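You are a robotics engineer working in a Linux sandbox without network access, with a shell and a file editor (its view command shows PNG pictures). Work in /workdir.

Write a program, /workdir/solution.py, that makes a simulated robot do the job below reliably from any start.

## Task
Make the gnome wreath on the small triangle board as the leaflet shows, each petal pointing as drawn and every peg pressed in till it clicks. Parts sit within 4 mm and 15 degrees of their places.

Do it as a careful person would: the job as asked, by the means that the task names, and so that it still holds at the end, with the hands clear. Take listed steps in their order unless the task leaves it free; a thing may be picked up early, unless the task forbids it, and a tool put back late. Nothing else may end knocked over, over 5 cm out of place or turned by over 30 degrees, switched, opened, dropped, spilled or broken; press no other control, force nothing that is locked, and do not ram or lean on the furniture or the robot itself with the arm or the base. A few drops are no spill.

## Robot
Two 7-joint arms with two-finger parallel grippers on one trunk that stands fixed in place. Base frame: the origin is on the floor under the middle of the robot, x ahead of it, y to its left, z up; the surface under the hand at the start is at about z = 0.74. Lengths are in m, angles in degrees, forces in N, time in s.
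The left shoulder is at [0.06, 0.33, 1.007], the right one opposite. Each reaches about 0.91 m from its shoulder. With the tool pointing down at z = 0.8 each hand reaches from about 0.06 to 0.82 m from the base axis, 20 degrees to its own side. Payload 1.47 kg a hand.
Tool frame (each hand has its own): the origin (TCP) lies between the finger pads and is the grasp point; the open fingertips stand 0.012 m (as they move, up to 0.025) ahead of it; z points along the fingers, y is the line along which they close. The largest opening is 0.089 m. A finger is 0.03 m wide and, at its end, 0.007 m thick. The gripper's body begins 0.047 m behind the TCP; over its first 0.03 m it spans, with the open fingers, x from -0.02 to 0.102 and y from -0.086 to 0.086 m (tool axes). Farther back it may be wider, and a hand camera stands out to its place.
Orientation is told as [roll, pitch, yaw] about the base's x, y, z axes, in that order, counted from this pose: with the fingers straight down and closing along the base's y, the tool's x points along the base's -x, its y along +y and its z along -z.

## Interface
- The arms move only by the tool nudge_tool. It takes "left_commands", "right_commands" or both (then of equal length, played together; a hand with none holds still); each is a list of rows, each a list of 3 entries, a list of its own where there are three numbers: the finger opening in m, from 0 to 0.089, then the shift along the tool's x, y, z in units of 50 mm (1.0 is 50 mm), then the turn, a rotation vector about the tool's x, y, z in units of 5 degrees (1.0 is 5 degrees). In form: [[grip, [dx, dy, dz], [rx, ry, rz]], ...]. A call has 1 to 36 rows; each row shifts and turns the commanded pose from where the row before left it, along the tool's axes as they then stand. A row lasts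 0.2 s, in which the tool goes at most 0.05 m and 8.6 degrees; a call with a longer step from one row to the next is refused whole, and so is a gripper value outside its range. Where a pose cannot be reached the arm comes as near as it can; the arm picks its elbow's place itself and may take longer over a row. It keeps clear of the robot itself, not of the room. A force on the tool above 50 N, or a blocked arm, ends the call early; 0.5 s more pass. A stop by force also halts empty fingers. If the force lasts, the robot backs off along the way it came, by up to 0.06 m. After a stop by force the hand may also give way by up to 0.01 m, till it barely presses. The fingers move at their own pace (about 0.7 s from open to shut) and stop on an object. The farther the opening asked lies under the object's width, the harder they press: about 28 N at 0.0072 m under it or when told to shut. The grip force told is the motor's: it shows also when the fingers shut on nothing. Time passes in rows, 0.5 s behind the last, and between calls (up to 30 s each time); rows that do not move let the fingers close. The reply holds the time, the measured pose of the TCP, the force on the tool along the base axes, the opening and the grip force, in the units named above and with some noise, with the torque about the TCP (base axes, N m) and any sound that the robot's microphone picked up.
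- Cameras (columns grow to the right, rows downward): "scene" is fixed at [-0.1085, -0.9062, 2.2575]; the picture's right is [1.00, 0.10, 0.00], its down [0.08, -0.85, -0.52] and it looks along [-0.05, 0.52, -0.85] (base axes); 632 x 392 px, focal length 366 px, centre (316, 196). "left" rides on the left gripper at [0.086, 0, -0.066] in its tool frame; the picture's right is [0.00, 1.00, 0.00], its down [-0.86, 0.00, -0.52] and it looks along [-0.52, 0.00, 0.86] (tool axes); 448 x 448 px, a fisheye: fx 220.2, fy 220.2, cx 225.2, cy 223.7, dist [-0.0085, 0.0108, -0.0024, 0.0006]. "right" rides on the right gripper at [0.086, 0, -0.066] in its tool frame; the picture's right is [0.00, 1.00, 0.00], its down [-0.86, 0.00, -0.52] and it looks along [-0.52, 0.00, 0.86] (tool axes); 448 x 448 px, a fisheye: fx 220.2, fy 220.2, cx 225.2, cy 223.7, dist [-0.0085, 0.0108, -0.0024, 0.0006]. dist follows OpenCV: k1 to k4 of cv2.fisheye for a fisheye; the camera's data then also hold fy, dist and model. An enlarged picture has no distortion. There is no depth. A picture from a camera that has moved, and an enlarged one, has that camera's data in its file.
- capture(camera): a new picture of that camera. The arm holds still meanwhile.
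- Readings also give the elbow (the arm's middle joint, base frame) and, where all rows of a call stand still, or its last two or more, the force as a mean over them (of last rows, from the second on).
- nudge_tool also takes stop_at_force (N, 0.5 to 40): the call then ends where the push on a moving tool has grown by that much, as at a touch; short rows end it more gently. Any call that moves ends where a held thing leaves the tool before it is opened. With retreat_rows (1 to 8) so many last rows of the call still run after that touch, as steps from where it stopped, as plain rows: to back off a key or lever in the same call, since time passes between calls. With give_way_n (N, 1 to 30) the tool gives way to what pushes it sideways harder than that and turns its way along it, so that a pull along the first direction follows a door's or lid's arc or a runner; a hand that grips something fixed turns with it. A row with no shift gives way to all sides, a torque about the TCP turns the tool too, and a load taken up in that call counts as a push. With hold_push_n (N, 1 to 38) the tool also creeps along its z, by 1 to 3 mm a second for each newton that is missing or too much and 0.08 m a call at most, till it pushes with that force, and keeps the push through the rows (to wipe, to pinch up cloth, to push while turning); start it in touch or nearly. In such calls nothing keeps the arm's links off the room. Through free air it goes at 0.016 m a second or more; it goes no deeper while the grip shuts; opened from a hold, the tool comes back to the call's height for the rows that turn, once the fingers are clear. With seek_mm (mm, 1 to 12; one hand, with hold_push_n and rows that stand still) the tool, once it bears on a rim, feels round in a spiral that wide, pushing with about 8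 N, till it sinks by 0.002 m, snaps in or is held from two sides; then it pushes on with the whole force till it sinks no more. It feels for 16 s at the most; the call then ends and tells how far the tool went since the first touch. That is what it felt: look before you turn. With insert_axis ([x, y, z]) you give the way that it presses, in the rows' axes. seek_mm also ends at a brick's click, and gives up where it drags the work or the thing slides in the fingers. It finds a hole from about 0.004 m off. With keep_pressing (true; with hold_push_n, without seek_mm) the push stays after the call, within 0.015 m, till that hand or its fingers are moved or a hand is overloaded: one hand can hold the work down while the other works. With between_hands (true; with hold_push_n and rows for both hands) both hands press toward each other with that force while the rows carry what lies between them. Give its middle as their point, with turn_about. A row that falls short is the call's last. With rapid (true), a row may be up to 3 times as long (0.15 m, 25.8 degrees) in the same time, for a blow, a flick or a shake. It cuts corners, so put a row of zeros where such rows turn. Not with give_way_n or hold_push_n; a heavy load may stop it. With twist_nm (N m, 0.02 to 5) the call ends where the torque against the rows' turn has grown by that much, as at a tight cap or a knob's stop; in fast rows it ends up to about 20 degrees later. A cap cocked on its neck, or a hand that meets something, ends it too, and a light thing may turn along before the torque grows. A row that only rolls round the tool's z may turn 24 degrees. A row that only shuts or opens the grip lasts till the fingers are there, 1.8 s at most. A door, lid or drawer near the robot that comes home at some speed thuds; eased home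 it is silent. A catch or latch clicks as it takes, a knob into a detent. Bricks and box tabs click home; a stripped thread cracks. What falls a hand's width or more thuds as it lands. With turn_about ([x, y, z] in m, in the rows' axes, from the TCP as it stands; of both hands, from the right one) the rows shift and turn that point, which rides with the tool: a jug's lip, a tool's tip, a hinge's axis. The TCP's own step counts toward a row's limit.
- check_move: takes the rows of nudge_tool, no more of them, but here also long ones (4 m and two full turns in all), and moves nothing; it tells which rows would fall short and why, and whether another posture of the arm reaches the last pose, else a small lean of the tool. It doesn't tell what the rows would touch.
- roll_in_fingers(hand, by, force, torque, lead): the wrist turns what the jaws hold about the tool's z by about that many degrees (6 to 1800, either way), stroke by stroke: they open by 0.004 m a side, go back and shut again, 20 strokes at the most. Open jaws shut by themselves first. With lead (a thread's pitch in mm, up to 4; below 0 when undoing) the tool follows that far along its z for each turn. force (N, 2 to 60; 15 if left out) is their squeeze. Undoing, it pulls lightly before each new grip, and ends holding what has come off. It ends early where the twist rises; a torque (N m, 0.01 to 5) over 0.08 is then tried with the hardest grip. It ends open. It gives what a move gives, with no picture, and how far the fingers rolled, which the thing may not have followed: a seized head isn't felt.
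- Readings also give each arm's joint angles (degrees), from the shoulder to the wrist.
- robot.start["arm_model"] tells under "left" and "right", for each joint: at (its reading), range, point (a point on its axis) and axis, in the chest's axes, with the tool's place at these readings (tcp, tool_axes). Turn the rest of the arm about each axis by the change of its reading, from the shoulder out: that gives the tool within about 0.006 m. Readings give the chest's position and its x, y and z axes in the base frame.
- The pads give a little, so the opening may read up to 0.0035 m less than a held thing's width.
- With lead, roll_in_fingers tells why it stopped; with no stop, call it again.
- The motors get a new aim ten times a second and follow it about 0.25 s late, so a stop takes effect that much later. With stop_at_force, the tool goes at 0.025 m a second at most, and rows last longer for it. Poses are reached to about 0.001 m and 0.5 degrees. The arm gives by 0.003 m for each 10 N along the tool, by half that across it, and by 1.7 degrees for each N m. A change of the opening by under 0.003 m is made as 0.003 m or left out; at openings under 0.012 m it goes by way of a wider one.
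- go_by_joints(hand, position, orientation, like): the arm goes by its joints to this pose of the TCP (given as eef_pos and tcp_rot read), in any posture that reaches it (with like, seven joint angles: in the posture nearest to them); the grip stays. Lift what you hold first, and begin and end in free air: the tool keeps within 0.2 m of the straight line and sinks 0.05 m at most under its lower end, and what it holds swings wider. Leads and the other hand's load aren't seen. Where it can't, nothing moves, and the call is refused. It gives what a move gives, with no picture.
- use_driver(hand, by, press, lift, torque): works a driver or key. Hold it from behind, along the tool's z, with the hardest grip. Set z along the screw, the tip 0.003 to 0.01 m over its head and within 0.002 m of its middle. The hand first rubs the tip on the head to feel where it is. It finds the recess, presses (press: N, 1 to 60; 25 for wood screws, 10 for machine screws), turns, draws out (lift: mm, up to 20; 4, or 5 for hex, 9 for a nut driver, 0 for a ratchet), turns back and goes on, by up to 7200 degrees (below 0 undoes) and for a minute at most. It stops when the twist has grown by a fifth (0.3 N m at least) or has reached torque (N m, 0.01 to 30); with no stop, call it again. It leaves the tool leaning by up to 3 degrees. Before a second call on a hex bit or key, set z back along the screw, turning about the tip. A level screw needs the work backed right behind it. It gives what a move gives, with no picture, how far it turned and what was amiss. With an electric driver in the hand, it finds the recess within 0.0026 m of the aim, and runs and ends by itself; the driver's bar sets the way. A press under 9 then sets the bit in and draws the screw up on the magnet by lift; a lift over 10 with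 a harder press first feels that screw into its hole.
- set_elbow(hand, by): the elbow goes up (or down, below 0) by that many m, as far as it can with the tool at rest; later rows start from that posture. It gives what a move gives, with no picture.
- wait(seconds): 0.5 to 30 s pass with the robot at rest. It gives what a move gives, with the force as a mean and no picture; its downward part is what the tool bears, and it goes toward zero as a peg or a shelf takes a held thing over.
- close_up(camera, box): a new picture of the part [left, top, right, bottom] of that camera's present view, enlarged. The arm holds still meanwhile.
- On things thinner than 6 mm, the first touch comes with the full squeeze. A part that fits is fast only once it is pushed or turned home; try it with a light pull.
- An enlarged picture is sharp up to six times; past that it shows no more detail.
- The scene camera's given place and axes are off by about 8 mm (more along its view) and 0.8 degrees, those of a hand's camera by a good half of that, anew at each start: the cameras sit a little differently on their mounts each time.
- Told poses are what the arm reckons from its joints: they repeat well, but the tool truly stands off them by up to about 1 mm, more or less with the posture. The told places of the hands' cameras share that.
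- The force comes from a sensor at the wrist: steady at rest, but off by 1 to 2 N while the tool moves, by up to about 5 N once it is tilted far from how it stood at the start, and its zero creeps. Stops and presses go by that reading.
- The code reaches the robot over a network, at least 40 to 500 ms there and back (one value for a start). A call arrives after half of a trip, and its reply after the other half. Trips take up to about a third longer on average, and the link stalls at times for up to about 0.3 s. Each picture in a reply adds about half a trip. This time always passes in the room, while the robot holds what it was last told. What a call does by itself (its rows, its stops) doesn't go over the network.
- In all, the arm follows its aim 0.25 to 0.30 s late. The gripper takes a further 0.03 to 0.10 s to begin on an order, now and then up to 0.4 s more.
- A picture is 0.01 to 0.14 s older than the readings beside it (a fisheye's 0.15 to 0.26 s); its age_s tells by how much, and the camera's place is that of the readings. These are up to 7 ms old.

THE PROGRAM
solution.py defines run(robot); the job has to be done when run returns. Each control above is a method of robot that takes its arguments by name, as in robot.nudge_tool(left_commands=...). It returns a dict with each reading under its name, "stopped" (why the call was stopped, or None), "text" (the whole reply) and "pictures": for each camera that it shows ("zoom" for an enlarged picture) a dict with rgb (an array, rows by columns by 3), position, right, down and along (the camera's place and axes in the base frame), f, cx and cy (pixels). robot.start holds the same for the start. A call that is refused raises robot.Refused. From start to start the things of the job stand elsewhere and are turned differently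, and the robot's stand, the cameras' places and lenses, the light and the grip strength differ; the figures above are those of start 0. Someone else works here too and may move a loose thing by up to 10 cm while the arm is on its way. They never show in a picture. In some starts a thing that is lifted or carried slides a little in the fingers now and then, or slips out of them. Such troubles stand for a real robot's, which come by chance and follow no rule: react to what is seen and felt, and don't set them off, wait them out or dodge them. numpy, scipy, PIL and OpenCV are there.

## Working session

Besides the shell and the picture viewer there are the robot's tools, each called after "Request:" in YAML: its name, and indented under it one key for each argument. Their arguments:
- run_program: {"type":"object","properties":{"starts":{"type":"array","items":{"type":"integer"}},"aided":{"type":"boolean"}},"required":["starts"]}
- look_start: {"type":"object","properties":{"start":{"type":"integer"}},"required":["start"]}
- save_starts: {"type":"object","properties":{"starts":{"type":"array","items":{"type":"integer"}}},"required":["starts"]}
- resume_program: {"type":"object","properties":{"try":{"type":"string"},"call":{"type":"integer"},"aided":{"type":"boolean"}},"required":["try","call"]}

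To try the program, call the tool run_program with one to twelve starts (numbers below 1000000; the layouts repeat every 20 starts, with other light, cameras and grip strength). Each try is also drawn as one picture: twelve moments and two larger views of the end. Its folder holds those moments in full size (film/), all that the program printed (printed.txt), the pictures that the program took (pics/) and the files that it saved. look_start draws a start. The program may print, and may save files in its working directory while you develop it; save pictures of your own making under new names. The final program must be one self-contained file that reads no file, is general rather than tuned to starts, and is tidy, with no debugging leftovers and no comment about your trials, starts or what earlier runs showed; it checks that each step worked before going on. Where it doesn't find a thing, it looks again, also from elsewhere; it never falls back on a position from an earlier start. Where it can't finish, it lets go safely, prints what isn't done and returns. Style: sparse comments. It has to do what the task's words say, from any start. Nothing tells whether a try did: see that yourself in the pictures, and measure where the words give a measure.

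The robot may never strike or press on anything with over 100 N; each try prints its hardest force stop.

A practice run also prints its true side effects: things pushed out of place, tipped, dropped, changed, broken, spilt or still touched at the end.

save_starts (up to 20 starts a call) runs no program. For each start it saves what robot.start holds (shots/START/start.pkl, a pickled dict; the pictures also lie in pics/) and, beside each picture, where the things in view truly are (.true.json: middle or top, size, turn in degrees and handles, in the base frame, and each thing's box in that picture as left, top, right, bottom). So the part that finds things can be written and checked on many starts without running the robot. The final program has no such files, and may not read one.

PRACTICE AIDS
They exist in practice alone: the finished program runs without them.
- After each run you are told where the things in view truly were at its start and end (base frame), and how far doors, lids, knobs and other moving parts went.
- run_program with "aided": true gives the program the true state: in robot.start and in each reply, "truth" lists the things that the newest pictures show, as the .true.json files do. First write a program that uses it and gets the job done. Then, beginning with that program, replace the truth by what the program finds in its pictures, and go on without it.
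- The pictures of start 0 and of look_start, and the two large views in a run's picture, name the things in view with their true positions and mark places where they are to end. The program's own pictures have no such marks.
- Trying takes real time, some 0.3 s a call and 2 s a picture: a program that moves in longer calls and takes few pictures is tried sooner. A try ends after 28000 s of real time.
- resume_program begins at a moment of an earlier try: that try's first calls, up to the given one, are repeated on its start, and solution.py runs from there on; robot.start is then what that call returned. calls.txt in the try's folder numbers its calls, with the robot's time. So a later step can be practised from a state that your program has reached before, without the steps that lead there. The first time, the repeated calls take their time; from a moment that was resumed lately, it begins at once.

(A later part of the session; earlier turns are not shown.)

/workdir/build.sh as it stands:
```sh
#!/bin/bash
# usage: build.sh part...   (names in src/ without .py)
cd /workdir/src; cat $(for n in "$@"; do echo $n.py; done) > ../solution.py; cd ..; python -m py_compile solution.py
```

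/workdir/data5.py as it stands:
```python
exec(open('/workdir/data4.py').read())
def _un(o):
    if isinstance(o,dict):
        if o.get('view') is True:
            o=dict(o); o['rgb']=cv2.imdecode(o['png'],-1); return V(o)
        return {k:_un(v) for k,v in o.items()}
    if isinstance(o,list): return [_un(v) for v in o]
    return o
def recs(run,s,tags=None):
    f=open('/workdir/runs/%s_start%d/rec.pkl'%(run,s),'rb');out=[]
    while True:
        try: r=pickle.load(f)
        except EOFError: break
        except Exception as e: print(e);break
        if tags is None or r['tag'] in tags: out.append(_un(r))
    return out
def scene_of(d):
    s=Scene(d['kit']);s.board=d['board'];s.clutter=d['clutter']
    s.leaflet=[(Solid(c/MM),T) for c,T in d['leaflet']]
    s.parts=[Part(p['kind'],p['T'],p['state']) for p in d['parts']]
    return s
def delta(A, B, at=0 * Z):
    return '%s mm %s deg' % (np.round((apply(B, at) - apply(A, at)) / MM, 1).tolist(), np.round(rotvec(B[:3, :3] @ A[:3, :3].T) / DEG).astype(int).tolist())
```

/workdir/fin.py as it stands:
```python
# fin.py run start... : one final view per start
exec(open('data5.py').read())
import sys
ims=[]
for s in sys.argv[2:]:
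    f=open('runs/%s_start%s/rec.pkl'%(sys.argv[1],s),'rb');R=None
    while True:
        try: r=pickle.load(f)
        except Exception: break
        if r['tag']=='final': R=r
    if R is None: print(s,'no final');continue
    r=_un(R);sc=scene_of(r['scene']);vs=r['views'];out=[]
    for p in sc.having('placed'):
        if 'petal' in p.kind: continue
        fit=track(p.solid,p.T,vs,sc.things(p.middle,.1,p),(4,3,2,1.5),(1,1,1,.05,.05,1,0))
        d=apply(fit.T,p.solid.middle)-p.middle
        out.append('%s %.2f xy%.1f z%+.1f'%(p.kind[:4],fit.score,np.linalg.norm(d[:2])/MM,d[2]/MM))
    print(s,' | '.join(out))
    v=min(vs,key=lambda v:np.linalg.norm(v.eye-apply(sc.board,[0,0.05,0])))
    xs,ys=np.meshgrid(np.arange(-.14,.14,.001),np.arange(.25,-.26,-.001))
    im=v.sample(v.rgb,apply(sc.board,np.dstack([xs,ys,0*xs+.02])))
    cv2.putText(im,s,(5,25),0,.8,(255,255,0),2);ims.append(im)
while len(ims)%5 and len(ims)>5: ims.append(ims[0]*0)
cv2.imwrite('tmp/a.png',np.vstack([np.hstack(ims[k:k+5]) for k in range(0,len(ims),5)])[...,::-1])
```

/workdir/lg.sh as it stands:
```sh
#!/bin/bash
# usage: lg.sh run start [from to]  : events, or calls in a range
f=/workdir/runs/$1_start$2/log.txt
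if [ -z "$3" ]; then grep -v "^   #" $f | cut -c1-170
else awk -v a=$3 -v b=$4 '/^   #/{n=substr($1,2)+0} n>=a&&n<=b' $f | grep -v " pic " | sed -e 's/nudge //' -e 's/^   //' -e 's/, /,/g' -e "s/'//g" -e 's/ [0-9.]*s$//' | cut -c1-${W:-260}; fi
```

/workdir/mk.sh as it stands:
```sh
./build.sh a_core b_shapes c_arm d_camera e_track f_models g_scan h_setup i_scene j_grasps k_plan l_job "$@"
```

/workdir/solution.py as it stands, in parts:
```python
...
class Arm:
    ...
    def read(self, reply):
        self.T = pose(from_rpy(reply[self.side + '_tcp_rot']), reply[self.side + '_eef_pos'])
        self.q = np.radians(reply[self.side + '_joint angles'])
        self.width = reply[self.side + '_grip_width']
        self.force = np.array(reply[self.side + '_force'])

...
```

Request:
run_program:
  starts: [109,107,117,112,113,119,101,104,100,106]

```text
start 109: the program ran to its end; ended at 1810 s after 900 calls; force stops 0; side effects: none; picture: runs/038_start109/film.png
truly, at the start (base frame, m): white peg petal middle [0.255, -0.35, 0.782], turned -90.0 degrees; white peg petal middle [0.307, -0.257, 0.768], turned -171.0 degrees; white peg petal middle [0.363, -0.35, 0.782], turned -90.0 degrees; white peg petal middle [0.417, -0.35, 0.782], turned -90.0 degrees; white peg petal middle [0.471, -0.35, 0.782], turned -90.0 degrees; white peg petal middle [0.525, -0.35, 0.782], turned -90.0 degrees; white peg petal middle [0.282, -0.457, 0.782], turned -90.0 degrees; white peg petal middle [0.336, -0.457, 0.782], turned -90.0 degrees; white peg petal middle [0.39, -0.457, 0.782], turned -90.0 degrees; white peg petal middle [0.444, -0.457, 0.782], turned -90.0 degrees; white peg petal middle [0.575, -0.451, 0.757], turned -81.0 degrees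; red peg petal middle [0.281, 0.375, 0.768], turned -58.0 degrees; red peg petal middle [0.33, 0.32, 0.782], turned -90.0 degrees; red peg petal middle [0.39, 0.32, 0.782], turned -90.0 degrees; red peg petal middle [0.448, 0.33, 0.781], turned 98.0 degrees; red peg petal middle [0.52, 0.36, 0.768], turned 179.0 degrees
truly, at the end (base frame, m): white peg petal middle [0.333, -0.134, 0.781], turned -90.0 degrees; white peg petal middle [0.388, -0.238, 0.781], turned -90.0 degrees; white peg petal middle [0.365, -0.187, 0.781], turned -90.0 degrees; white peg petal middle [0.299, -0.214, 0.781], turned -90.0 degrees; white peg petal middle [0.343, -0.227, 0.781], turned -91.0 degrees; white peg petal middle [0.475, -0.213, 0.781], turned -90.0 degrees; white peg petal middle [0.441, -0.133, 0.781], turned -90.0 degrees; white peg petal middle [0.321, -0.174, 0.781], turned -90.0 degrees; white peg petal middle [0.454, -0.173, 0.781], turned -89.0 degrees; white peg petal middle [0.409, -0.186, 0.781], turned -90.0 degrees; white peg petal middle [0.431, -0.226, 0.781], turned -90.0 degrees; red peg petal middle [0.341, 0.017, 0.781], turned -91.0 degrees; red peg petal middle [0.431, 0.017, 0.781], turned -88.0 degrees; red peg petal middle [0.363, 0.057, 0.781], turned -89.0 degrees; red peg petal middle [0.386, 0.017, 0.781], turned -88.0 degrees; red peg petal middle [0.41, 0.057, 0.781], turned -90.0 degrees
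#125 the white petal slipped out
#900 The wreath is done.

start 107: the program ran to its end; ended at 1654 s after 738 calls; force stops 0; side effects: none; picture: runs/038_start107/film.png
truly, at the start (base frame, m): white peg petal middle [0.255, -0.25, 0.782], turned -90.0 degrees; white peg petal middle [0.309, -0.25, 0.782], turned -90.0 degrees; white peg petal middle [0.363, -0.25, 0.782], turned -90.0 degrees; white peg petal middle [0.417, -0.25, 0.782], turned -90.0 degrees; white peg petal middle [0.535, -0.238, 0.769], turned -169.0 degrees; white peg petal middle [0.415, -0.167, 0.768], turned -179.0 degrees; white peg petal middle [0.282, -0.357, 0.782], turned -90.0 degrees; white peg petal middle [0.336, -0.357, 0.782], turned -90.0 degrees; white peg petal middle [0.39, -0.357, 0.782], turned -90.0 degrees; white peg petal middle [0.444, -0.357, 0.782], turned -90.0 degrees; white peg petal middle [0.547, -0.364, 0.763], turned -25.0 degrees; red peg petal middle [0.275, 0.492, 0.749], turned -47.0 degrees; red peg petal middle [0.33, 0.42, 0.782], turned -90.0 degrees; red peg petal middle [0.39, 0.42, 0.782], turned -90.0 degrees; red peg petal middle [0.45, 0.42, 0.782], turned -90.0 degrees; red peg petal middle [0.51, 0.42, 0.782], turned -90.0 degrees
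truly, at the end (base frame, m): white peg petal middle [0.446, -0.03, 0.781], turned -90.0 degrees; white peg petal middle [0.458, -0.069, 0.781], turned -90.0 degrees; white peg petal middle [0.304, -0.11, 0.781], turned -90.0 degrees; white peg petal middle [0.437, -0.123, 0.781], turned -90.0 degrees; white peg petal middle [0.395, -0.135, 0.781], turned -86.0 degrees; white peg petal middle [0.48, -0.109, 0.781], turned -91.0 degrees; white peg petal middle [0.338, -0.03, 0.781], turned -90.0 degrees; white peg petal middle [0.326, -0.07, 0.781], turned -90.0 degrees; white peg petal middle [0.414, -0.083, 0.781], turned -90.0 degrees; white peg petal middle [0.349, -0.123, 0.781], turned -90.0 degrees; white peg petal middle [0.371, -0.083, 0.781], turned -89.0 degrees; red peg petal middle [0.346, 0.121, 0.781], turned -91.0 degrees; red peg petal middle [0.437, 0.121, 0.781], turned -90.0 degrees; red peg petal middle [0.391, 0.121, 0.781], turned -90.0 degrees; red peg petal middle [0.414, 0.161, 0.781], turned -90.0 degrees; red peg petal middle [0.368, 0.161, 0.781], turned -90.0 degrees
#738 The wreath is done.

start 117: the program ran to its end; ended at 1899 s after 936 calls; force stops 0; side effects: none; picture: runs/038_start117/film.png
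truly, at the start (base frame, m): white peg petal middle [0.291, -0.175, 0.768], turned -95.0 degrees; white peg petal middle [0.359, -0.25, 0.782], turned -90.0 degrees; white peg petal middle [0.413, -0.25, 0.782], turned -90.0 degrees; white peg petal middle [0.467, -0.25, 0.782], turned -90.0 degrees; white peg petal middle [0.576, -0.232, 0.77], turned 2.0 degrees; white peg petal middle [0.517, -0.165, 0.768], turned 16.0 degrees; white peg petal middle [0.396, -0.157, 0.768], turned 176.0 degrees; white peg petal middle [0.386, -0.357, 0.782], turned -90.0 degrees; white peg petal middle [0.44, -0.357, 0.782], turned -90.0 degrees; white peg petal middle [0.494, -0.357, 0.782], turned -90.0 degrees; white peg petal middle [0.623, -0.32, 0.761], turned 167.0 degrees; red peg petal middle [0.295, 0.497, 0.761], turned 121.0 degrees; red peg petal middle [0.38, 0.42, 0.782], turned -90.0 degrees; red peg petal middle [0.44, 0.42, 0.782], turned -90.0 degrees; red peg petal middle [0.5, 0.42, 0.782], turned -90.0 degrees; red peg petal middle [0.597, 0.412, 0.749], turned 102.0 degrees
truly, at the end (base frame, m): white peg petal middle [0.397, -0.125, 0.781], turned -89.0 degrees; white peg petal middle [0.494, -0.031, 0.781], turned -89.0 degrees; white peg petal middle [0.507, -0.071, 0.781], turned -89.0 degrees; white peg petal middle [0.463, -0.085, 0.781], turned -90.0 degrees; white peg petal middle [0.486, -0.124, 0.781], turned -89.0 degrees; white peg petal middle [0.353, -0.113, 0.781], turned -89.0 degrees; white peg petal middle [0.529, -0.111, 0.781], turned -89.0 degrees; white peg petal middle [0.386, -0.032, 0.781], turned -89.0 degrees; white peg petal middle [0.375, -0.073, 0.781], turned -89.0 degrees; white peg petal middle [0.419, -0.085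, 0.781], turned -89.0 degrees; white peg petal middle [0.441, -0.137, 0.781], turned -91.0 degrees; red peg petal middle [0.462, 0.159, 0.781], turned -90.0 degrees; red peg petal middle [0.392, 0.118, 0.781], turned -88.0 degrees; red peg petal middle [0.438, 0.119, 0.781], turned -89.0 degrees; red peg petal middle [0.488, 0.119, 0.781], turned -95.0 degrees; red peg petal middle [0.415, 0.158, 0.781], turned -89.0 degrees
#819 the red petal isn't where it was
#936 The wreath is done.

start 112: the program ran to its end; ended at 1694 s after 819 calls; force stops 0; side effects: none; picture: runs/038_start112/film.png
truly, at the start (base frame, m): white peg petal middle [0.305, -0.25, 0.782], turned -90.0 degrees; white peg petal middle [0.359, -0.25, 0.782], turned -90.0 degrees; white peg petal middle [0.413, -0.25, 0.782], turned -90.0 degrees; white peg petal middle [0.433, -0.153, 0.768], turned -167.0 degrees; white peg petal middle [0.521, -0.25, 0.782], turned -90.0 degrees; white peg petal middle [0.654, -0.358, 0.757], turned 65.0 degrees; white peg petal middle [0.332, -0.357, 0.782], turned -90.0 degrees; white peg petal middle [0.386, -0.357, 0.782], turned -90.0 degrees; white peg petal middle [0.44, -0.357, 0.782], turned -90.0 degrees; white peg petal middle [0.494, -0.357, 0.782], turned -90.0 degrees; white peg petal middle [0.548, -0.357, 0.782], turned -90.0 degrees; red peg petal middle [0.32, 0.42, 0.782], turned -90.0 degrees; red peg petal middle [0.38, 0.42, 0.782], turned -90.0 degrees; red peg petal middle [0.44, 0.42, 0.782], turned -90.0 degrees; red peg petal middle [0.5, 0.42, 0.782], turned -90.0 degrees; red peg petal middle [0.604, 0.423, 0.761], turned -40.0 degrees
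truly, at the end (base frame, m): white peg petal middle [0.496, -0.034, 0.781], turned -89.0 degrees; white peg petal middle [0.508, -0.074, 0.781], turned -90.0 degrees; white peg petal middle [0.398, -0.127, 0.781], turned -90.0 degrees; white peg petal middle [0.53, -0.114, 0.781], turned -90.0 degrees; white peg petal middle [0.486, -0.127, 0.781], turned -90.0 degrees; white peg petal middle [0.442, -0.139, 0.781], turned -90.0 degrees; white peg petal middle [0.388, -0.034, 0.781], turned -90.0 degrees; white peg petal middle [0.376, -0.074, 0.781], turned -90.0 degrees; white peg petal middle [0.354, -0.115, 0.781], turned -90.0 degrees; white peg petal middle [0.464, -0.087, 0.781], turned -90.0 degrees; white peg petal middle [0.42, -0.087, 0.781], turned -90.0 degrees; red peg petal middle [0.395, 0.116, 0.781], turned -89.0 degrees; red peg petal middle [0.487, 0.117, 0.781], turned -89.0 degrees; red peg petal middle [0.418, 0.156, 0.781], turned -90.0 degrees; red peg petal middle [0.441, 0.116, 0.781], turned -89.0 degrees; red peg petal middle [0.463, 0.157, 0.781], turned -89.0 degrees
#819 The wreath is done.

start 113: the program ran to its end; ended at 1822 s after 879 calls; force stops 0; side effects: none; picture: runs/038_start113/film.png
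truly, at the start (base frame, m): white peg petal middle [0.305, -0.2, 0.782], turned -90.0 degrees; white peg petal middle [0.359, -0.2, 0.782], turned -90.0 degrees; white peg petal middle [0.413, -0.2, 0.782], turned -90.0 degrees; white peg petal middle [0.621, -0.299, 0.761], turned -135.0 degrees; white peg petal middle [0.521, -0.2, 0.782], turned -90.0 degrees; white peg petal middle [0.634, -0.188, 0.761], turned 172.0 degrees; white peg petal middle [0.332, -0.307, 0.782], turned -90.0 degrees; white peg petal middle [0.386, -0.307, 0.782], turned -90.0 degrees; white peg petal middle [0.372, -0.112, 0.768], turned 175.0 degrees; white peg petal middle [0.494, -0.307, 0.782], turned -90.0 degrees; white peg petal middle [0.548, -0.307, 0.782], turned -90.0 degrees; red peg petal middle [0.276, 0.464, 0.759], turned 113.0 degrees; red peg petal middle [0.38, 0.47, 0.782], turned -90.0 degrees; red peg petal middle [0.44, 0.47, 0.782], turned -90.0 degrees; red peg petal middle [0.5, 0.47, 0.782], turned -90.0 degrees; red peg petal middle [0.614, 0.445, 0.754], turned 123.0 degrees
truly, at the end (base frame, m): white peg petal middle [0.49, 0.018, 0.781], turned -91.0 degrees; white peg petal middle [0.501, -0.022, 0.781], turned -91.0 degrees; white peg petal middle [0.39, -0.073, 0.781], turned -91.0 degrees; white peg petal middle [0.414, -0.034, 0.781], turned -90.0 degrees; white peg petal middle [0.523, -0.063, 0.781], turned -91.0 degrees; white peg petal middle [0.435, -0.086, 0.781], turned -90.0 degrees; white peg petal middle [0.382, 0.02, 0.781], turned -91.0 degrees; white peg petal middle [0.37, -0.02, 0.781], turned -91.0 degrees; white peg petal middle [0.478, -0.075, 0.781], turned -91.0 degrees; white peg petal middle [0.346, -0.059, 0.781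], turned -92.0 degrees; white peg petal middle [0.457, -0.034, 0.781], turned -91.0 degrees; red peg petal middle [0.463, 0.209, 0.781], turned -91.0 degrees; red peg petal middle [0.393, 0.17, 0.781], turned -90.0 degrees; red peg petal middle [0.438, 0.169, 0.781], turned -90.0 degrees; red peg petal middle [0.484, 0.169, 0.781], turned -89.0 degrees; red peg petal middle [0.417, 0.21, 0.781], turned -91.0 degrees
#879 The wreath is done.

start 119: the program ran to its end; ended at 1794 s after 859 calls; force stops 0; side effects: none; picture: runs/038_start119/film.png
truly, at the start (base frame, m): white peg petal middle [0.445, -0.259, 0.768], turned -178.0 degrees; white peg petal middle [0.459, -0.35, 0.782], turned -90.0 degrees; white peg petal middle [0.513, -0.35, 0.782], turned -90.0 degrees; white peg petal middle [0.567, -0.35, 0.782], turned -90.0 degrees; white peg petal middle [0.628, -0.252, 0.768], turned -167.0 degrees; white peg petal middle [0.716, -0.369, 0.76], turned 66.0 degrees; white peg petal middle [0.432, -0.457, 0.782], turned -90.0 degrees; white peg petal middle [0.486, -0.457, 0.782], turned -90.0 degrees; white peg petal middle [0.54, -0.457, 0.782], turned -90.0 degrees; white peg petal middle [0.594, -0.457, 0.782], turned -90.0 degrees; white peg petal middle [0.648, -0.457, 0.782], turned -90.0 degrees; red peg petal middle [0.42, 0.32, 0.782], turned -90.0 degrees; red peg petal middle [0.48, 0.32, 0.782], turned -90.0 degrees; red peg petal middle [0.54, 0.32, 0.782], turned -90.0 degrees; red peg petal middle [0.6, 0.32, 0.782], turned -90.0 degrees; red peg petal middle [0.674, 0.304, 0.771], turned 166.0 degrees
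truly, at the end (base frame, m): white peg petal middle [0.543, -0.24, 0.781], turned -90.0 degrees; white peg petal middle [0.587, -0.227, 0.781], turned -89.0 degrees; white peg petal middle [0.609, -0.174, 0.781], turned -90.0 degrees; white peg petal middle [0.631, -0.214, 0.781], turned -89.0 degrees; white peg petal middle [0.499, -0.228, 0.781], turned -90.0 degrees; white peg petal middle [0.52, -0.188, 0.781], turned -90.0 degrees; white peg petal middle [0.488, -0.135, 0.781], turned -90.0 degrees; white peg petal middle [0.476, -0.175, 0.781], turned -90.0 degrees; white peg petal middle [0.596, -0.134, 0.781], turned -90.0 degrees; white peg petal middle [0.455, -0.215, 0.781], turned -89.0 degrees; white peg petal middle [0.565, -0.187, 0.781], turned -89.0 degrees; red peg petal middle [0.519, 0.056, 0.781], turned -90.0 degrees; red peg petal middle [0.541, 0.016, 0.781], turned -88.0 degrees; red peg petal middle [0.564, 0.056, 0.781], turned -88.0 degrees; red peg petal middle [0.587, 0.016, 0.781], turned -88.0 degrees; red peg petal middle [0.494, 0.016, 0.781], turned -87.0 degrees
#700 the red petal slipped out
#859 The wreath is done.

start 101: the program ran to its end; ended at 1595 s after 741 calls; force stops 0; side effects: none; picture: runs/038_start101/film.png
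truly, at the start (base frame, m): white peg petal middle [0.355, -0.3, 0.782], turned -90.0 degrees; white peg petal middle [0.409, -0.3, 0.782], turned -90.0 degrees; white peg petal middle [0.463, -0.3, 0.782], turned -90.0 degrees; white peg petal middle [0.517, -0.3, 0.782], turned -90.0 degrees; white peg petal middle [0.571, -0.3, 0.782], turned -90.0 degrees; white peg petal middle [0.694, -0.328, 0.743], turned -39.0 degrees; white peg petal middle [0.382, -0.407, 0.782], turned -90.0 degrees; white peg petal middle [0.436, -0.407, 0.782], turned -90.0 degrees; white peg petal middle [0.49, -0.407, 0.782], turned -90.0 degrees; white peg petal middle [0.544, -0.407, 0.782], turned -90.0 degrees; white peg petal middle [0.598, -0.407, 0.782], turned -90.0 degrees; red peg petal middle [0.37, 0.37, 0.782], turned -90.0 degrees; red peg petal middle [0.43, 0.37, 0.782], turned -90.0 degrees; red peg petal middle [0.49, 0.37, 0.782], turned -90.0 degrees; red peg petal middle [0.55, 0.37, 0.782], turned -90.0 degrees; red peg petal middle [0.61, 0.37, 0.782], turned -90.0 degrees
truly, at the end (base frame, m): white peg petal middle [0.544, -0.082, 0.781], turned -90.0 degrees; white peg petal middle [0.534, -0.175, 0.781], turned -89.0 degrees; white peg petal middle [0.446, -0.176, 0.781], turned -90.0 degrees; white peg petal middle [0.578, -0.162, 0.781], turned -89.0 degrees; white peg petal middle [0.512, -0.135, 0.781], turned -90.0 degrees; white peg petal middle [0.49, -0.188, 0.781], turned -90.0 degrees; white peg petal middle [0.436, -0.083, 0.781], turned -90.0 degrees; white peg petal middle [0.468, -0.136, 0.781], turned -90.0 degrees; white peg petal middle [0.402, -0.163, 0.781], turned -90.0 degrees; white peg petal middle [0.556, -0.122, 0.781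], turned -90.0 degrees; white peg petal middle [0.424, -0.123, 0.781], turned -89.0 degrees; red peg petal middle [0.442, 0.068, 0.781], turned -89.0 degrees; red peg petal middle [0.534, 0.068, 0.781], turned -87.0 degrees; red peg petal middle [0.466, 0.108, 0.781], turned -90.0 degrees; red peg petal middle [0.513, 0.108, 0.781], turned -90.0 degrees; red peg petal middle [0.488, 0.068, 0.781], turned -88.0 degrees
#741 The wreath is done.

start 104: the program ran to its end; ended at 1956 s after 974 calls; force stops 0; side effects: none; picture: runs/038_start104/film.png
truly, at the start (base frame, m): white peg petal middle [0.255, -0.3, 0.782], turned -90.0 degrees; white peg petal middle [0.309, -0.3, 0.782], turned -90.0 degrees; white peg petal middle [0.599, -0.399, 0.759], turned -114.0 degrees; white peg petal middle [0.417, -0.3, 0.782], turned -90.0 degrees; white peg petal middle [0.471, -0.3, 0.782], turned -90.0 degrees; white peg petal middle [0.579, -0.251, 0.761], turned 148.0 degrees; white peg petal middle [0.282, -0.407, 0.782], turned -90.0 degrees; white peg petal middle [0.336, -0.407, 0.782], turned -90.0 degrees; white peg petal middle [0.39, -0.407, 0.782], turned -90.0 degrees; white peg petal middle [0.444, -0.407, 0.782], turned -90.0 degrees; white peg petal middle [0.498, -0.407, 0.782], turned -90.0 degrees; red peg petal middle [0.27, 0.37, 0.782], turned -90.0 degrees; red peg petal middle [0.33, 0.37, 0.782], turned -90.0 degrees; red peg petal middle [0.39, 0.37, 0.782], turned -90.0 degrees; red peg petal middle [0.45, 0.37, 0.782], turned -90.0 degrees; red peg petal middle [0.581, 0.403, 0.757], turned 67.0 degrees
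truly, at the end (base frame, m): white peg petal middle [0.445, -0.084, 0.781], turned -90.0 degrees; white peg petal middle [0.457, -0.124, 0.781], turned -90.0 degrees; white peg petal middle [0.392, -0.189, 0.781], turned -90.0 degrees; white peg petal middle [0.303, -0.165, 0.781], turned -90.0 degrees; white peg petal middle [0.347, -0.178, 0.781], turned -90.0 degrees; white peg petal middle [0.435, -0.177, 0.781], turned -90.0 degrees; white peg petal middle [0.337, -0.085, 0.781], turned -90.0 degrees; white peg petal middle [0.325, -0.125, 0.781], turned -90.0 degrees; white peg petal middle [0.369, -0.137, 0.781], turned -89.0 degrees; white peg petal middle [0.413, -0.137, 0.781], turned -90.0 degrees; white peg petal middle [0.48, -0.164, 0.781], turned -89.0 degrees; red peg petal middle [0.344, 0.066, 0.781], turned -89.0 degrees; red peg petal middle [0.435, 0.066, 0.781], turned -88.0 degrees; red peg petal middle [0.39, 0.066, 0.781], turned -90.0 degrees; red peg petal middle [0.367, 0.106, 0.781], turned -90.0 degrees; red peg petal middle [0.413, 0.106, 0.781], turned -90.0 degrees
#201 the white petal slipped out
#974 The wreath is done.

start 100: the program ran to its end; ended at 1755 s after 897 calls; force stops 0; side effects: none; picture: runs/038_start100/film.png
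truly, at the start (base frame, m): white peg petal middle [0.343, -0.216, 0.768], turned -81.0 degrees; white peg petal middle [0.409, -0.3, 0.782], turned -90.0 degrees; white peg petal middle [0.463, -0.3, 0.782], turned -90.0 degrees; white peg petal middle [0.517, -0.3, 0.782], turned -90.0 degrees; white peg petal middle [0.571, -0.3, 0.782], turned -90.0 degrees; white peg petal middle [0.667, -0.236, 0.761], turned 121.0 degrees; white peg petal middle [0.382, -0.407, 0.782], turned -90.0 degrees; white peg petal middle [0.436, -0.407, 0.782], turned -90.0 degrees; white peg petal middle [0.49, -0.407, 0.782], turned -90.0 degrees; white peg petal middle [0.544, -0.407, 0.782], turned -90.0 degrees; white peg petal middle [0.598, -0.407, 0.782], turned -90.0 degrees; red peg petal middle [0.37, 0.37, 0.782], turned -90.0 degrees; red peg petal middle [0.43, 0.37, 0.782], turned -90.0 degrees; red peg petal middle [0.49, 0.37, 0.782], turned -90.0 degrees; red peg petal middle [0.55, 0.37, 0.782], turned -90.0 degrees; red peg petal middle [0.665, 0.361, 0.761], turned -66.0 degrees
truly, at the end (base frame, m): white peg petal middle [0.491, -0.189, 0.781], turned -90.0 degrees; white peg petal middle [0.447, -0.178, 0.781], turned -90.0 degrees; white peg petal middle [0.579, -0.164, 0.781], turned -90.0 degrees; white peg petal middle [0.402, -0.165, 0.781], turned -91.0 degrees; white peg petal middle [0.468, -0.137, 0.781], turned -90.0 degrees; white peg petal middle [0.535, -0.177, 0.781], turned -90.0 degrees; white peg petal middle [0.544, -0.084, 0.781], turned -90.0 degrees; white peg petal middle [0.557, -0.124, 0.781], turned -90.0 degrees; white peg petal middle [0.513, -0.137, 0.781], turned -90.0 degrees; white peg petal middle [0.425, -0.125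, 0.781], turned -89.0 degrees; white peg petal middle [0.438, -0.085, 0.781], turned -86.0 degrees; red peg petal middle [0.443, 0.066, 0.781], turned -89.0 degrees; red peg petal middle [0.466, 0.106, 0.781], turned -90.0 degrees; red peg petal middle [0.535, 0.067, 0.781], turned -89.0 degrees; red peg petal middle [0.49, 0.066, 0.781], turned -90.0 degrees; red peg petal middle [0.512, 0.106, 0.781], turned -90.0 degrees
#298 the white petal slipped out
#897 The wreath is done.

start 106: the program ran to its end; ended at 1479 s after 754 calls; force stops 0; side effects: none; picture: runs/038_start106/film.png
truly, at the start (base frame, m): white peg petal middle [0.355, -0.35, 0.782], turned -90.0 degrees; white peg petal middle [0.409, -0.35, 0.782], turned -90.0 degrees; white peg petal middle [0.463, -0.35, 0.782], turned -90.0 degrees; white peg petal middle [0.517, -0.35, 0.782], turned -90.0 degrees; white peg petal middle [0.529, -0.261, 0.768], turned 13.0 degrees; white peg petal middle [0.625, -0.35, 0.782], turned -90.0 degrees; white peg petal middle [0.382, -0.457, 0.782], turned -90.0 degrees; white peg petal middle [0.436, -0.457, 0.782], turned -90.0 degrees; white peg petal middle [0.49, -0.457, 0.782], turned -90.0 degrees; white peg petal middle [0.544, -0.457, 0.782], turned -90.0 degrees; white peg petal middle [0.66, -0.448, 0.761], turned 172.0 degrees; red peg petal middle [0.37, 0.32, 0.782], turned -90.0 degrees; red peg petal middle [0.43, 0.32, 0.782], turned -90.0 degrees; red peg petal middle [0.49, 0.32, 0.782], turned -90.0 degrees; red peg petal middle [0.55, 0.32, 0.782], turned -90.0 degrees; red peg petal middle [0.709, 0.285, 0.744], turned -130.0 degrees
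truly, at the end (base frame, m): white peg petal middle [0.434, -0.133, 0.781], turned -89.0 degrees; white peg petal middle [0.489, -0.238, 0.781], turned -90.0 degrees; white peg petal middle [0.533, -0.225, 0.781], turned -90.0 degrees; white peg petal middle [0.577, -0.212, 0.781], turned -90.0 degrees; white peg petal middle [0.445, -0.226, 0.781], turned -90.0 degrees; white peg petal middle [0.511, -0.186, 0.781], turned -89.0 degrees; white peg petal middle [0.542, -0.132, 0.781], turned -89.0 degrees; white peg petal middle [0.555, -0.172, 0.781], turned -89.0 degrees; white peg petal middle [0.423, -0.174, 0.781], turned -89.0 degrees; white peg petal middle [0.401, -0.214, 0.781], turned -90.0 degrees; white peg petal middle [0.467, -0.186, 0.781], turned -89.0 degrees; red peg petal middle [0.442, 0.017, 0.781], turned -91.0 degrees; red peg petal middle [0.463, 0.057, 0.781], turned -89.0 degrees; red peg petal middle [0.487, 0.018, 0.781], turned -90.0 degrees; red peg petal middle [0.534, 0.018, 0.781], turned -91.0 degrees; red peg petal middle [0.508, 0.058, 0.781], turned -88.0 degrees
#754 The wreath is done.
```

```bash
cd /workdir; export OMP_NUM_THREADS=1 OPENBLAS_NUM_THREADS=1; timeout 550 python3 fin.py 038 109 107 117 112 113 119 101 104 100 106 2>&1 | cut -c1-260
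```

```text
109 brim 0.39 xy0.4 z+0.9 | nose 0.51 xy0.5 z+0.7 | pomp 0.74 xy0.4 z-0.3 | snow 0.61 xy0.5 z-0.6
107 brim 0.38 xy0.9 z+0.5 | nose 0.44 xy0.2 z+0.6 | pomp 0.67 xy0.1 z+0.2 | snow 0.57 xy0.4 z-0.4
117 brim 0.42 xy0.6 z-0.3 | nose 0.50 xy0.3 z+0.4 | pomp 0.62 xy1.1 z-0.3 | snow 0.62 xy0.3 z-0.6
112 brim 0.37 xy0.8 z+0.2 | nose 0.48 xy0.3 z+0.4 | snow 0.59 xy0.3 z-0.5 | pomp 0.69 xy0.5 z-0.5
113 brim 0.41 xy0.3 z-0.1 | nose 0.48 xy0.5 z+0.2 | pomp 0.48 xy1.1 z-0.2 | snow 0.63 xy0.7 z-0.9
119 brim 0.43 xy0.4 z-0.4 | nose 0.53 xy0.4 z+0.1 | pomp 0.77 xy0.2 z-0.5 | snow 0.66 xy0.6 z-0.9
101 pomp 0.65 xy0.5 z-0.6 | snow 0.64 xy0.5 z-0.8 | brim 0.43 xy0.1 z-0.2 | nose 0.52 xy0.4 z+0.0
104 brim 0.36 xy0.9 z+0.5 | nose 0.49 xy0.4 z+0.8 | pomp 0.64 xy0.2 z-0.2 | snow 0.58 xy0.4 z-0.2
100 brim 0.39 xy1.1 z-0.2 | nose 0.46 xy0.5 z+1.0 | pomp 0.67 xy0.8 z-0.2 | snow 0.55 xy0.4 z+0.0
106 brim 0.41 xy0.9 z-1.0 | nose 0.47 xy0.5 z+0.1 | pomp 0.69 xy0.4 z-0.5 | snow 0.58 xy0.3 z-0.7
```

```bash
cd /workdir && cat ev.sh; ./ev.sh 038 117 790 860 | cut -c1-170; for s in 109 107 117 112 113 119 101 104 100 106; do echo $s $(grep -c '!! .*slipped' runs/038_start$s/log.txt) $(grep -c '!!' runs/038_start$s/log.txt) $(grep -c TAMP runs/038_start$s/log.txt); done
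```

```text
#!/bin/bash
# compact events with call numbers: ev.sh run start [from to]
awk -v a=${3:-0} -v b=${4:-99999} '/^   #/{n=substr($1,2)+0;next} n>=a&&n<=b{print n,$0}' /workdir/runs/$1_start$2/log.txt | grep -v refused | sed -e 's/, /,/g' -e 's/ petal//' -e 's/ mm / /' -e 's/ deg//' -e 's/\([[ ,-]\)0\.\([0-9]\)/\1.\2/g' -e 's/\.0\([],]\)/\1/g' -e 's/; trying again//' -e 's/HANDOVER from/HO/' -e 's/INSPECT/INS/' -e 's/  */ /g' -e 's/ tilts* / t/' -e 's/ skew 0//' | cut -c1-120
791 LAST .67 [-.3,.3,-] [0,0,0]
805 INS .67 w20.4 [1.3,.3,1.2] [0,-2,0]
805 PRESS left t2 goal [.4867 .0859 .7933]
807 BOARD .85 [.2,.2,-] [0,0,0]
817 TAMP red
819 LAST .34 [-1.4,-.5,] [0,0,-2]
819 !! the red isn't where it was
830 EXAMINE red [.488 .122 .781] True [-1.2,6.9,3.4] [-5,3,-4]
830 TAMP red
832 LAST .64 [1,-.3,] [0,0,1]
838 === FILL red [-46,35,]
838 PICK red racked [.38 .422 .782] left p0 w25/42 at[2,0,6] z[,,-1] t0
840 LAST .66 [-.3,.2,-] [0,0,0]
854 INS .71 w20.4 [.2,.2,1.1] [0,-4,0]
854 PRESS left t3 goal [.3931 .0865 .7938]
856 BOARD .86 [-.2,-.1,-] [0,0,0]
109 2 3 3
107 0 1 2
117 0 2 4
112 0 1 3
113 0 1 3
119 1 2 4
101 0 1 3
104 3 4 3
100 2 3 3
106 0 1 3
```

```bash
cd /workdir && cat lg2.sh; C=190 ./lg2.sh 038 117 805 838
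```

```text
#!/bin/bash
# compact calls: lg2.sh run start from to
W=400 ./lg.sh $1 $2 $3 $4 | sed -e "s/insert_axis: \[[^]]*\]//" -e 's/ e [0-9.]* */ /' -e 's/the [a-z]* tool went since the first touch/went/' -e 's/stop_at_force: /sf/' -e 's/hold_push_n: /push/' -e 's/seek_mm: /seek/' -e 's/hand out of reach,approached as far as the arm can/OOR/' -e 's/\[0\.\([0-9]\)/[.\1/g' -e 's/,0\.\([0-9]\)/,.\1/g' -e 's/-0\./-./g' -e 's/w 0\./w./' | { if [ -z "$Q" ]; then sed -e 's/q \[[^]]*\]//'; else cat; fi; } | cut -c1-${C:-190}
#805 1631.3 r 14  [.3613,-.5391,1.0504] [.1,.0,-89.9] F [.3,-.3,-.3] w.0885  
INSPECT 0.67 w20.4 [1.3,.3,1.2] mm [0,-2,0] deg
PRESS left tilt 2 goal [.4867 0.0859 0.7933]
#806 1636.7 l 20  [.4856,.0853,.8732] [-.1,2.4,90.2] F [1.2,.7,-.4] w.016  
BOARD 0.85 [.2,.2,-.0] mm [0,0,0] deg
#808 1637.8 l 2  [.4869,.0868,.8234] [-.1,2.5,90.3] F [.9,.9,-.6] w.016  
#809 1640.6 l 13 {sf6} [.4867,.0866,.8038] [-.1,2.4,90.3] F [1.6,.9,-.6] w.016  {stopped in row 11 (left hand): "the force on the tool changed by as much as was asked; the commanded pose now
#810 1641.6 l 2  [.4871,.0865,.8037] [.0,2.4,90.3] F [-1.6,2.8,7.5] w.016  
#811 1642.6 l 2  [.487,.0865,.8037] [-.1,2.4,90.3] F [1.6,.8,-.1] w.0157  
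#812 1648.3 l 3 {push10,seek5,} [.4854,.0817,.7925] [-.2,2.1,90.3] F [1.6,.4,1.0] w.0188  {went: [-.0016,-.0047,-.011],stopped in row 3 (left hand): it sank and bears again,or is held from t
#813 1649.1 l 1 {sf6} [.4854,.0818,.7926] [-.2,2.1,90.3] F [1.5,.6,.0] w.0188  
#814 1650.1 l 2  [.4858,.0818,.792] [.3,2.2,90.4] F [-1.7,2.2,7.9] w.0188  
#815 1651.0 l 2  [.4859,.0819,.7923] [.3,2.2,90.3] F [.9,1.2,1.3] w.0188  
#816 1652.4 l 3  [.486,.082,.7914] [.3,2.2,90.3] F [.7,.6,-.9] w.0364  
#817 1653.6 l 3  [.4865,.0843,.8523] [.2,2.3,90.4] F [1.4,.4,-.9] w.0364  
TAMP red petal
#818 1657.9 l 18  [.4856,.0765,.8683] [.0,-.4,-179.8] F [1.1,.6,-.7] w.0  
LAST 0.34 [-1.4,-.5,.0] mm [0,0,-2] deg
!! the red petal isnt where it was; trying again
#820 1663.1 l 16  [.4865,.1137,.9092] [-.1,-.1,-70.0] F [1.2,.8,-.8] w.0888  
#821 1664.3 l 3  [.4859,.1146,.9094] [-.1,-.1,-70.0] F [1.1,.7,-.4] w.0888  
#823 1667.1 l 11  [.4855,.1145,.9099] [-.3,-.1,-139.9] F [1.2,.6,-.6] w.0888  
#825 1670.0 l 11  [.4858,.1142,.9101] [-.1,.0,150.0] F [1.1,.4,-.7] w.0888  
#827 1672.9 l 11  [.4858,.1141,.9101] [-.2,.0,80.0] F [1.4,.9,-.6] w.0888  
#829 1675.8 l 11  [.4857,.1142,.91] [.1,.0,10.1] F [1.2,.5,-.6] w.0888  
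EXAMINE red petal [.488 0.122 0.781] True [-1.2,6.9,3.4] mm [-5,3,-4] deg
TAMP red petal
#831 1682.2 l 23  [.4854,.085,.8719] [-.1,.0,175.6] F [.8,1.0,-.6] w.0  
LAST 0.64 [1.0,-.3,.0] mm [0,0,1] deg
#833 1683.3 l 2  [.4862,.085,.837] [-.1,.0,176.1] F [1.4,.8,-.6] w.0  
#834 1685.9 l 10 {sf6} [.4869,.0847,.8124] [-.1,.0,176.1] F [1.6,.7,-.4] w.0  
#835 1686.8 l 2  [.487,.0845,.8125] [-.1,.1,-179.5] F [1.3,.9,-1.1] w.0  
#836 1687.8 l 2  [.4869,.0837,.8097] [.1,.1,-179.5] F [.4,.4,3.0] w.0  {heard: snap}  
#837 1688.8 l 2  [.4868,.0839,.8097] [-.1,.0,-179.5] F [1.1,1.1,-.3] w.0  
#838 1690.0 l 3  [.4865,.0841,.8601] [.0,.1,-179.5] F [1.0,1.1,-1.1] w.0  
=== FILL red petal [-46.0,35.0,.0]
PICK red petal racked [.38  0.422 0.782] left p0 w25/42 at[2,0,6] z[.0,.0,-1.0] tilt 0 skew 0
```

```bash
cd /workdir && ./mk.sh && cp solution.py sol_039.py && python3 -c "import ast;ast.parse(open('solution.py').read())" && (python3 -m pyflakes solution.py 2>&1 | head -5); grep -n "open(\|pickle\|import \|print(" solution.py; grep -n "#" solution.py | grep -v -- "------" | cut -c1-150; wc -l solution.py; sed -n 1,14p solution.py
```

```text
python3.13: No module named pyflakes
3:from collections import namedtuple
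4:from contextlib import suppress
5:from functools import cached_property, lru_cache
6:from itertools import product
8:import cv2
9:import numpy as np
10:from scipy import ndimage
11:from scipy.optimize import least_squares
12:from scipy.sparse import coo_matrix
13:from scipy.sparse.csgraph import connected_components
14:from scipy.spatial import ConvexHull, cKDTree
15:from scipy.spatial.transform import Rotation
2134:                print(f'{setback}; trying again')
2141:            print(f'{setback}; trying again')
2161:        print(f'Giving up: {trouble}.')
2166:            print(f'The hands may not be clear: {setback}.')
2169:    print(f'Not pressed in: {undone}.' if undone else 'The wreath is done.')
138:# How each colour stands out from the wood and the table, in the tones of View.tones.
365:            # The rows are steps from the robot's own aim, which can only be guessed from the readings.
521:# From the logarithms of the colours to brightness, red over green and green over blue.
672:# How freely a fit may shift along x, y, z, turn about them, and sway.
712:# Sizes are in millimetres. The board's frame has its origin on top, between the brim's holes,
713:# with y toward the tip. A part's frame has its origin at the foot, with the peg along -z.
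776:# The leaflet's steps, in their order.
813:# The leaflet leans back from its foot; the hands keep out of all the room under it.
818:# The least share of its outline and of its colour that the pictures must show of a part.
1350:# G is the tool's pose in the part's frame. Passes counts the hand-overs before it can be pressed in.
1351:# A part pivots under a hard push unless the grasp is firm.
1364:# Tilts of a grasp that the closing fingers take out again, shallower reaches and sidesteps, with their costs.
1438:# A cost of one is a small drawback; an infinite cost rules a choice out.
1682:# A pinched part slides along the fingers and turns about their closing line; a clasped one turns any way.
1704:    # Only its pegs tell which way up a brim is.
1728:    # ---- moving about
1753:    # ---- finding things
1859:    # ---- handling parts
2044:    # ---- the order of things
2169 solution.py
"""Builds the gnome wreath: finds the kit and its parts with the hand cameras, plans grasps and
hand-overs against a model of the table, and presses each peg in until it clicks."""
from collections import namedtuple
from contextlib import suppress
from functools import cached_property, lru_cache
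from itertools import product

import cv2
import numpy as np
from scipy import ndimage
from scipy.optimize import least_squares
from scipy.sparse import coo_matrix
from scipy.sparse.csgraph import connected_components
from scipy.spatial import ConvexHull, cKDTree
```

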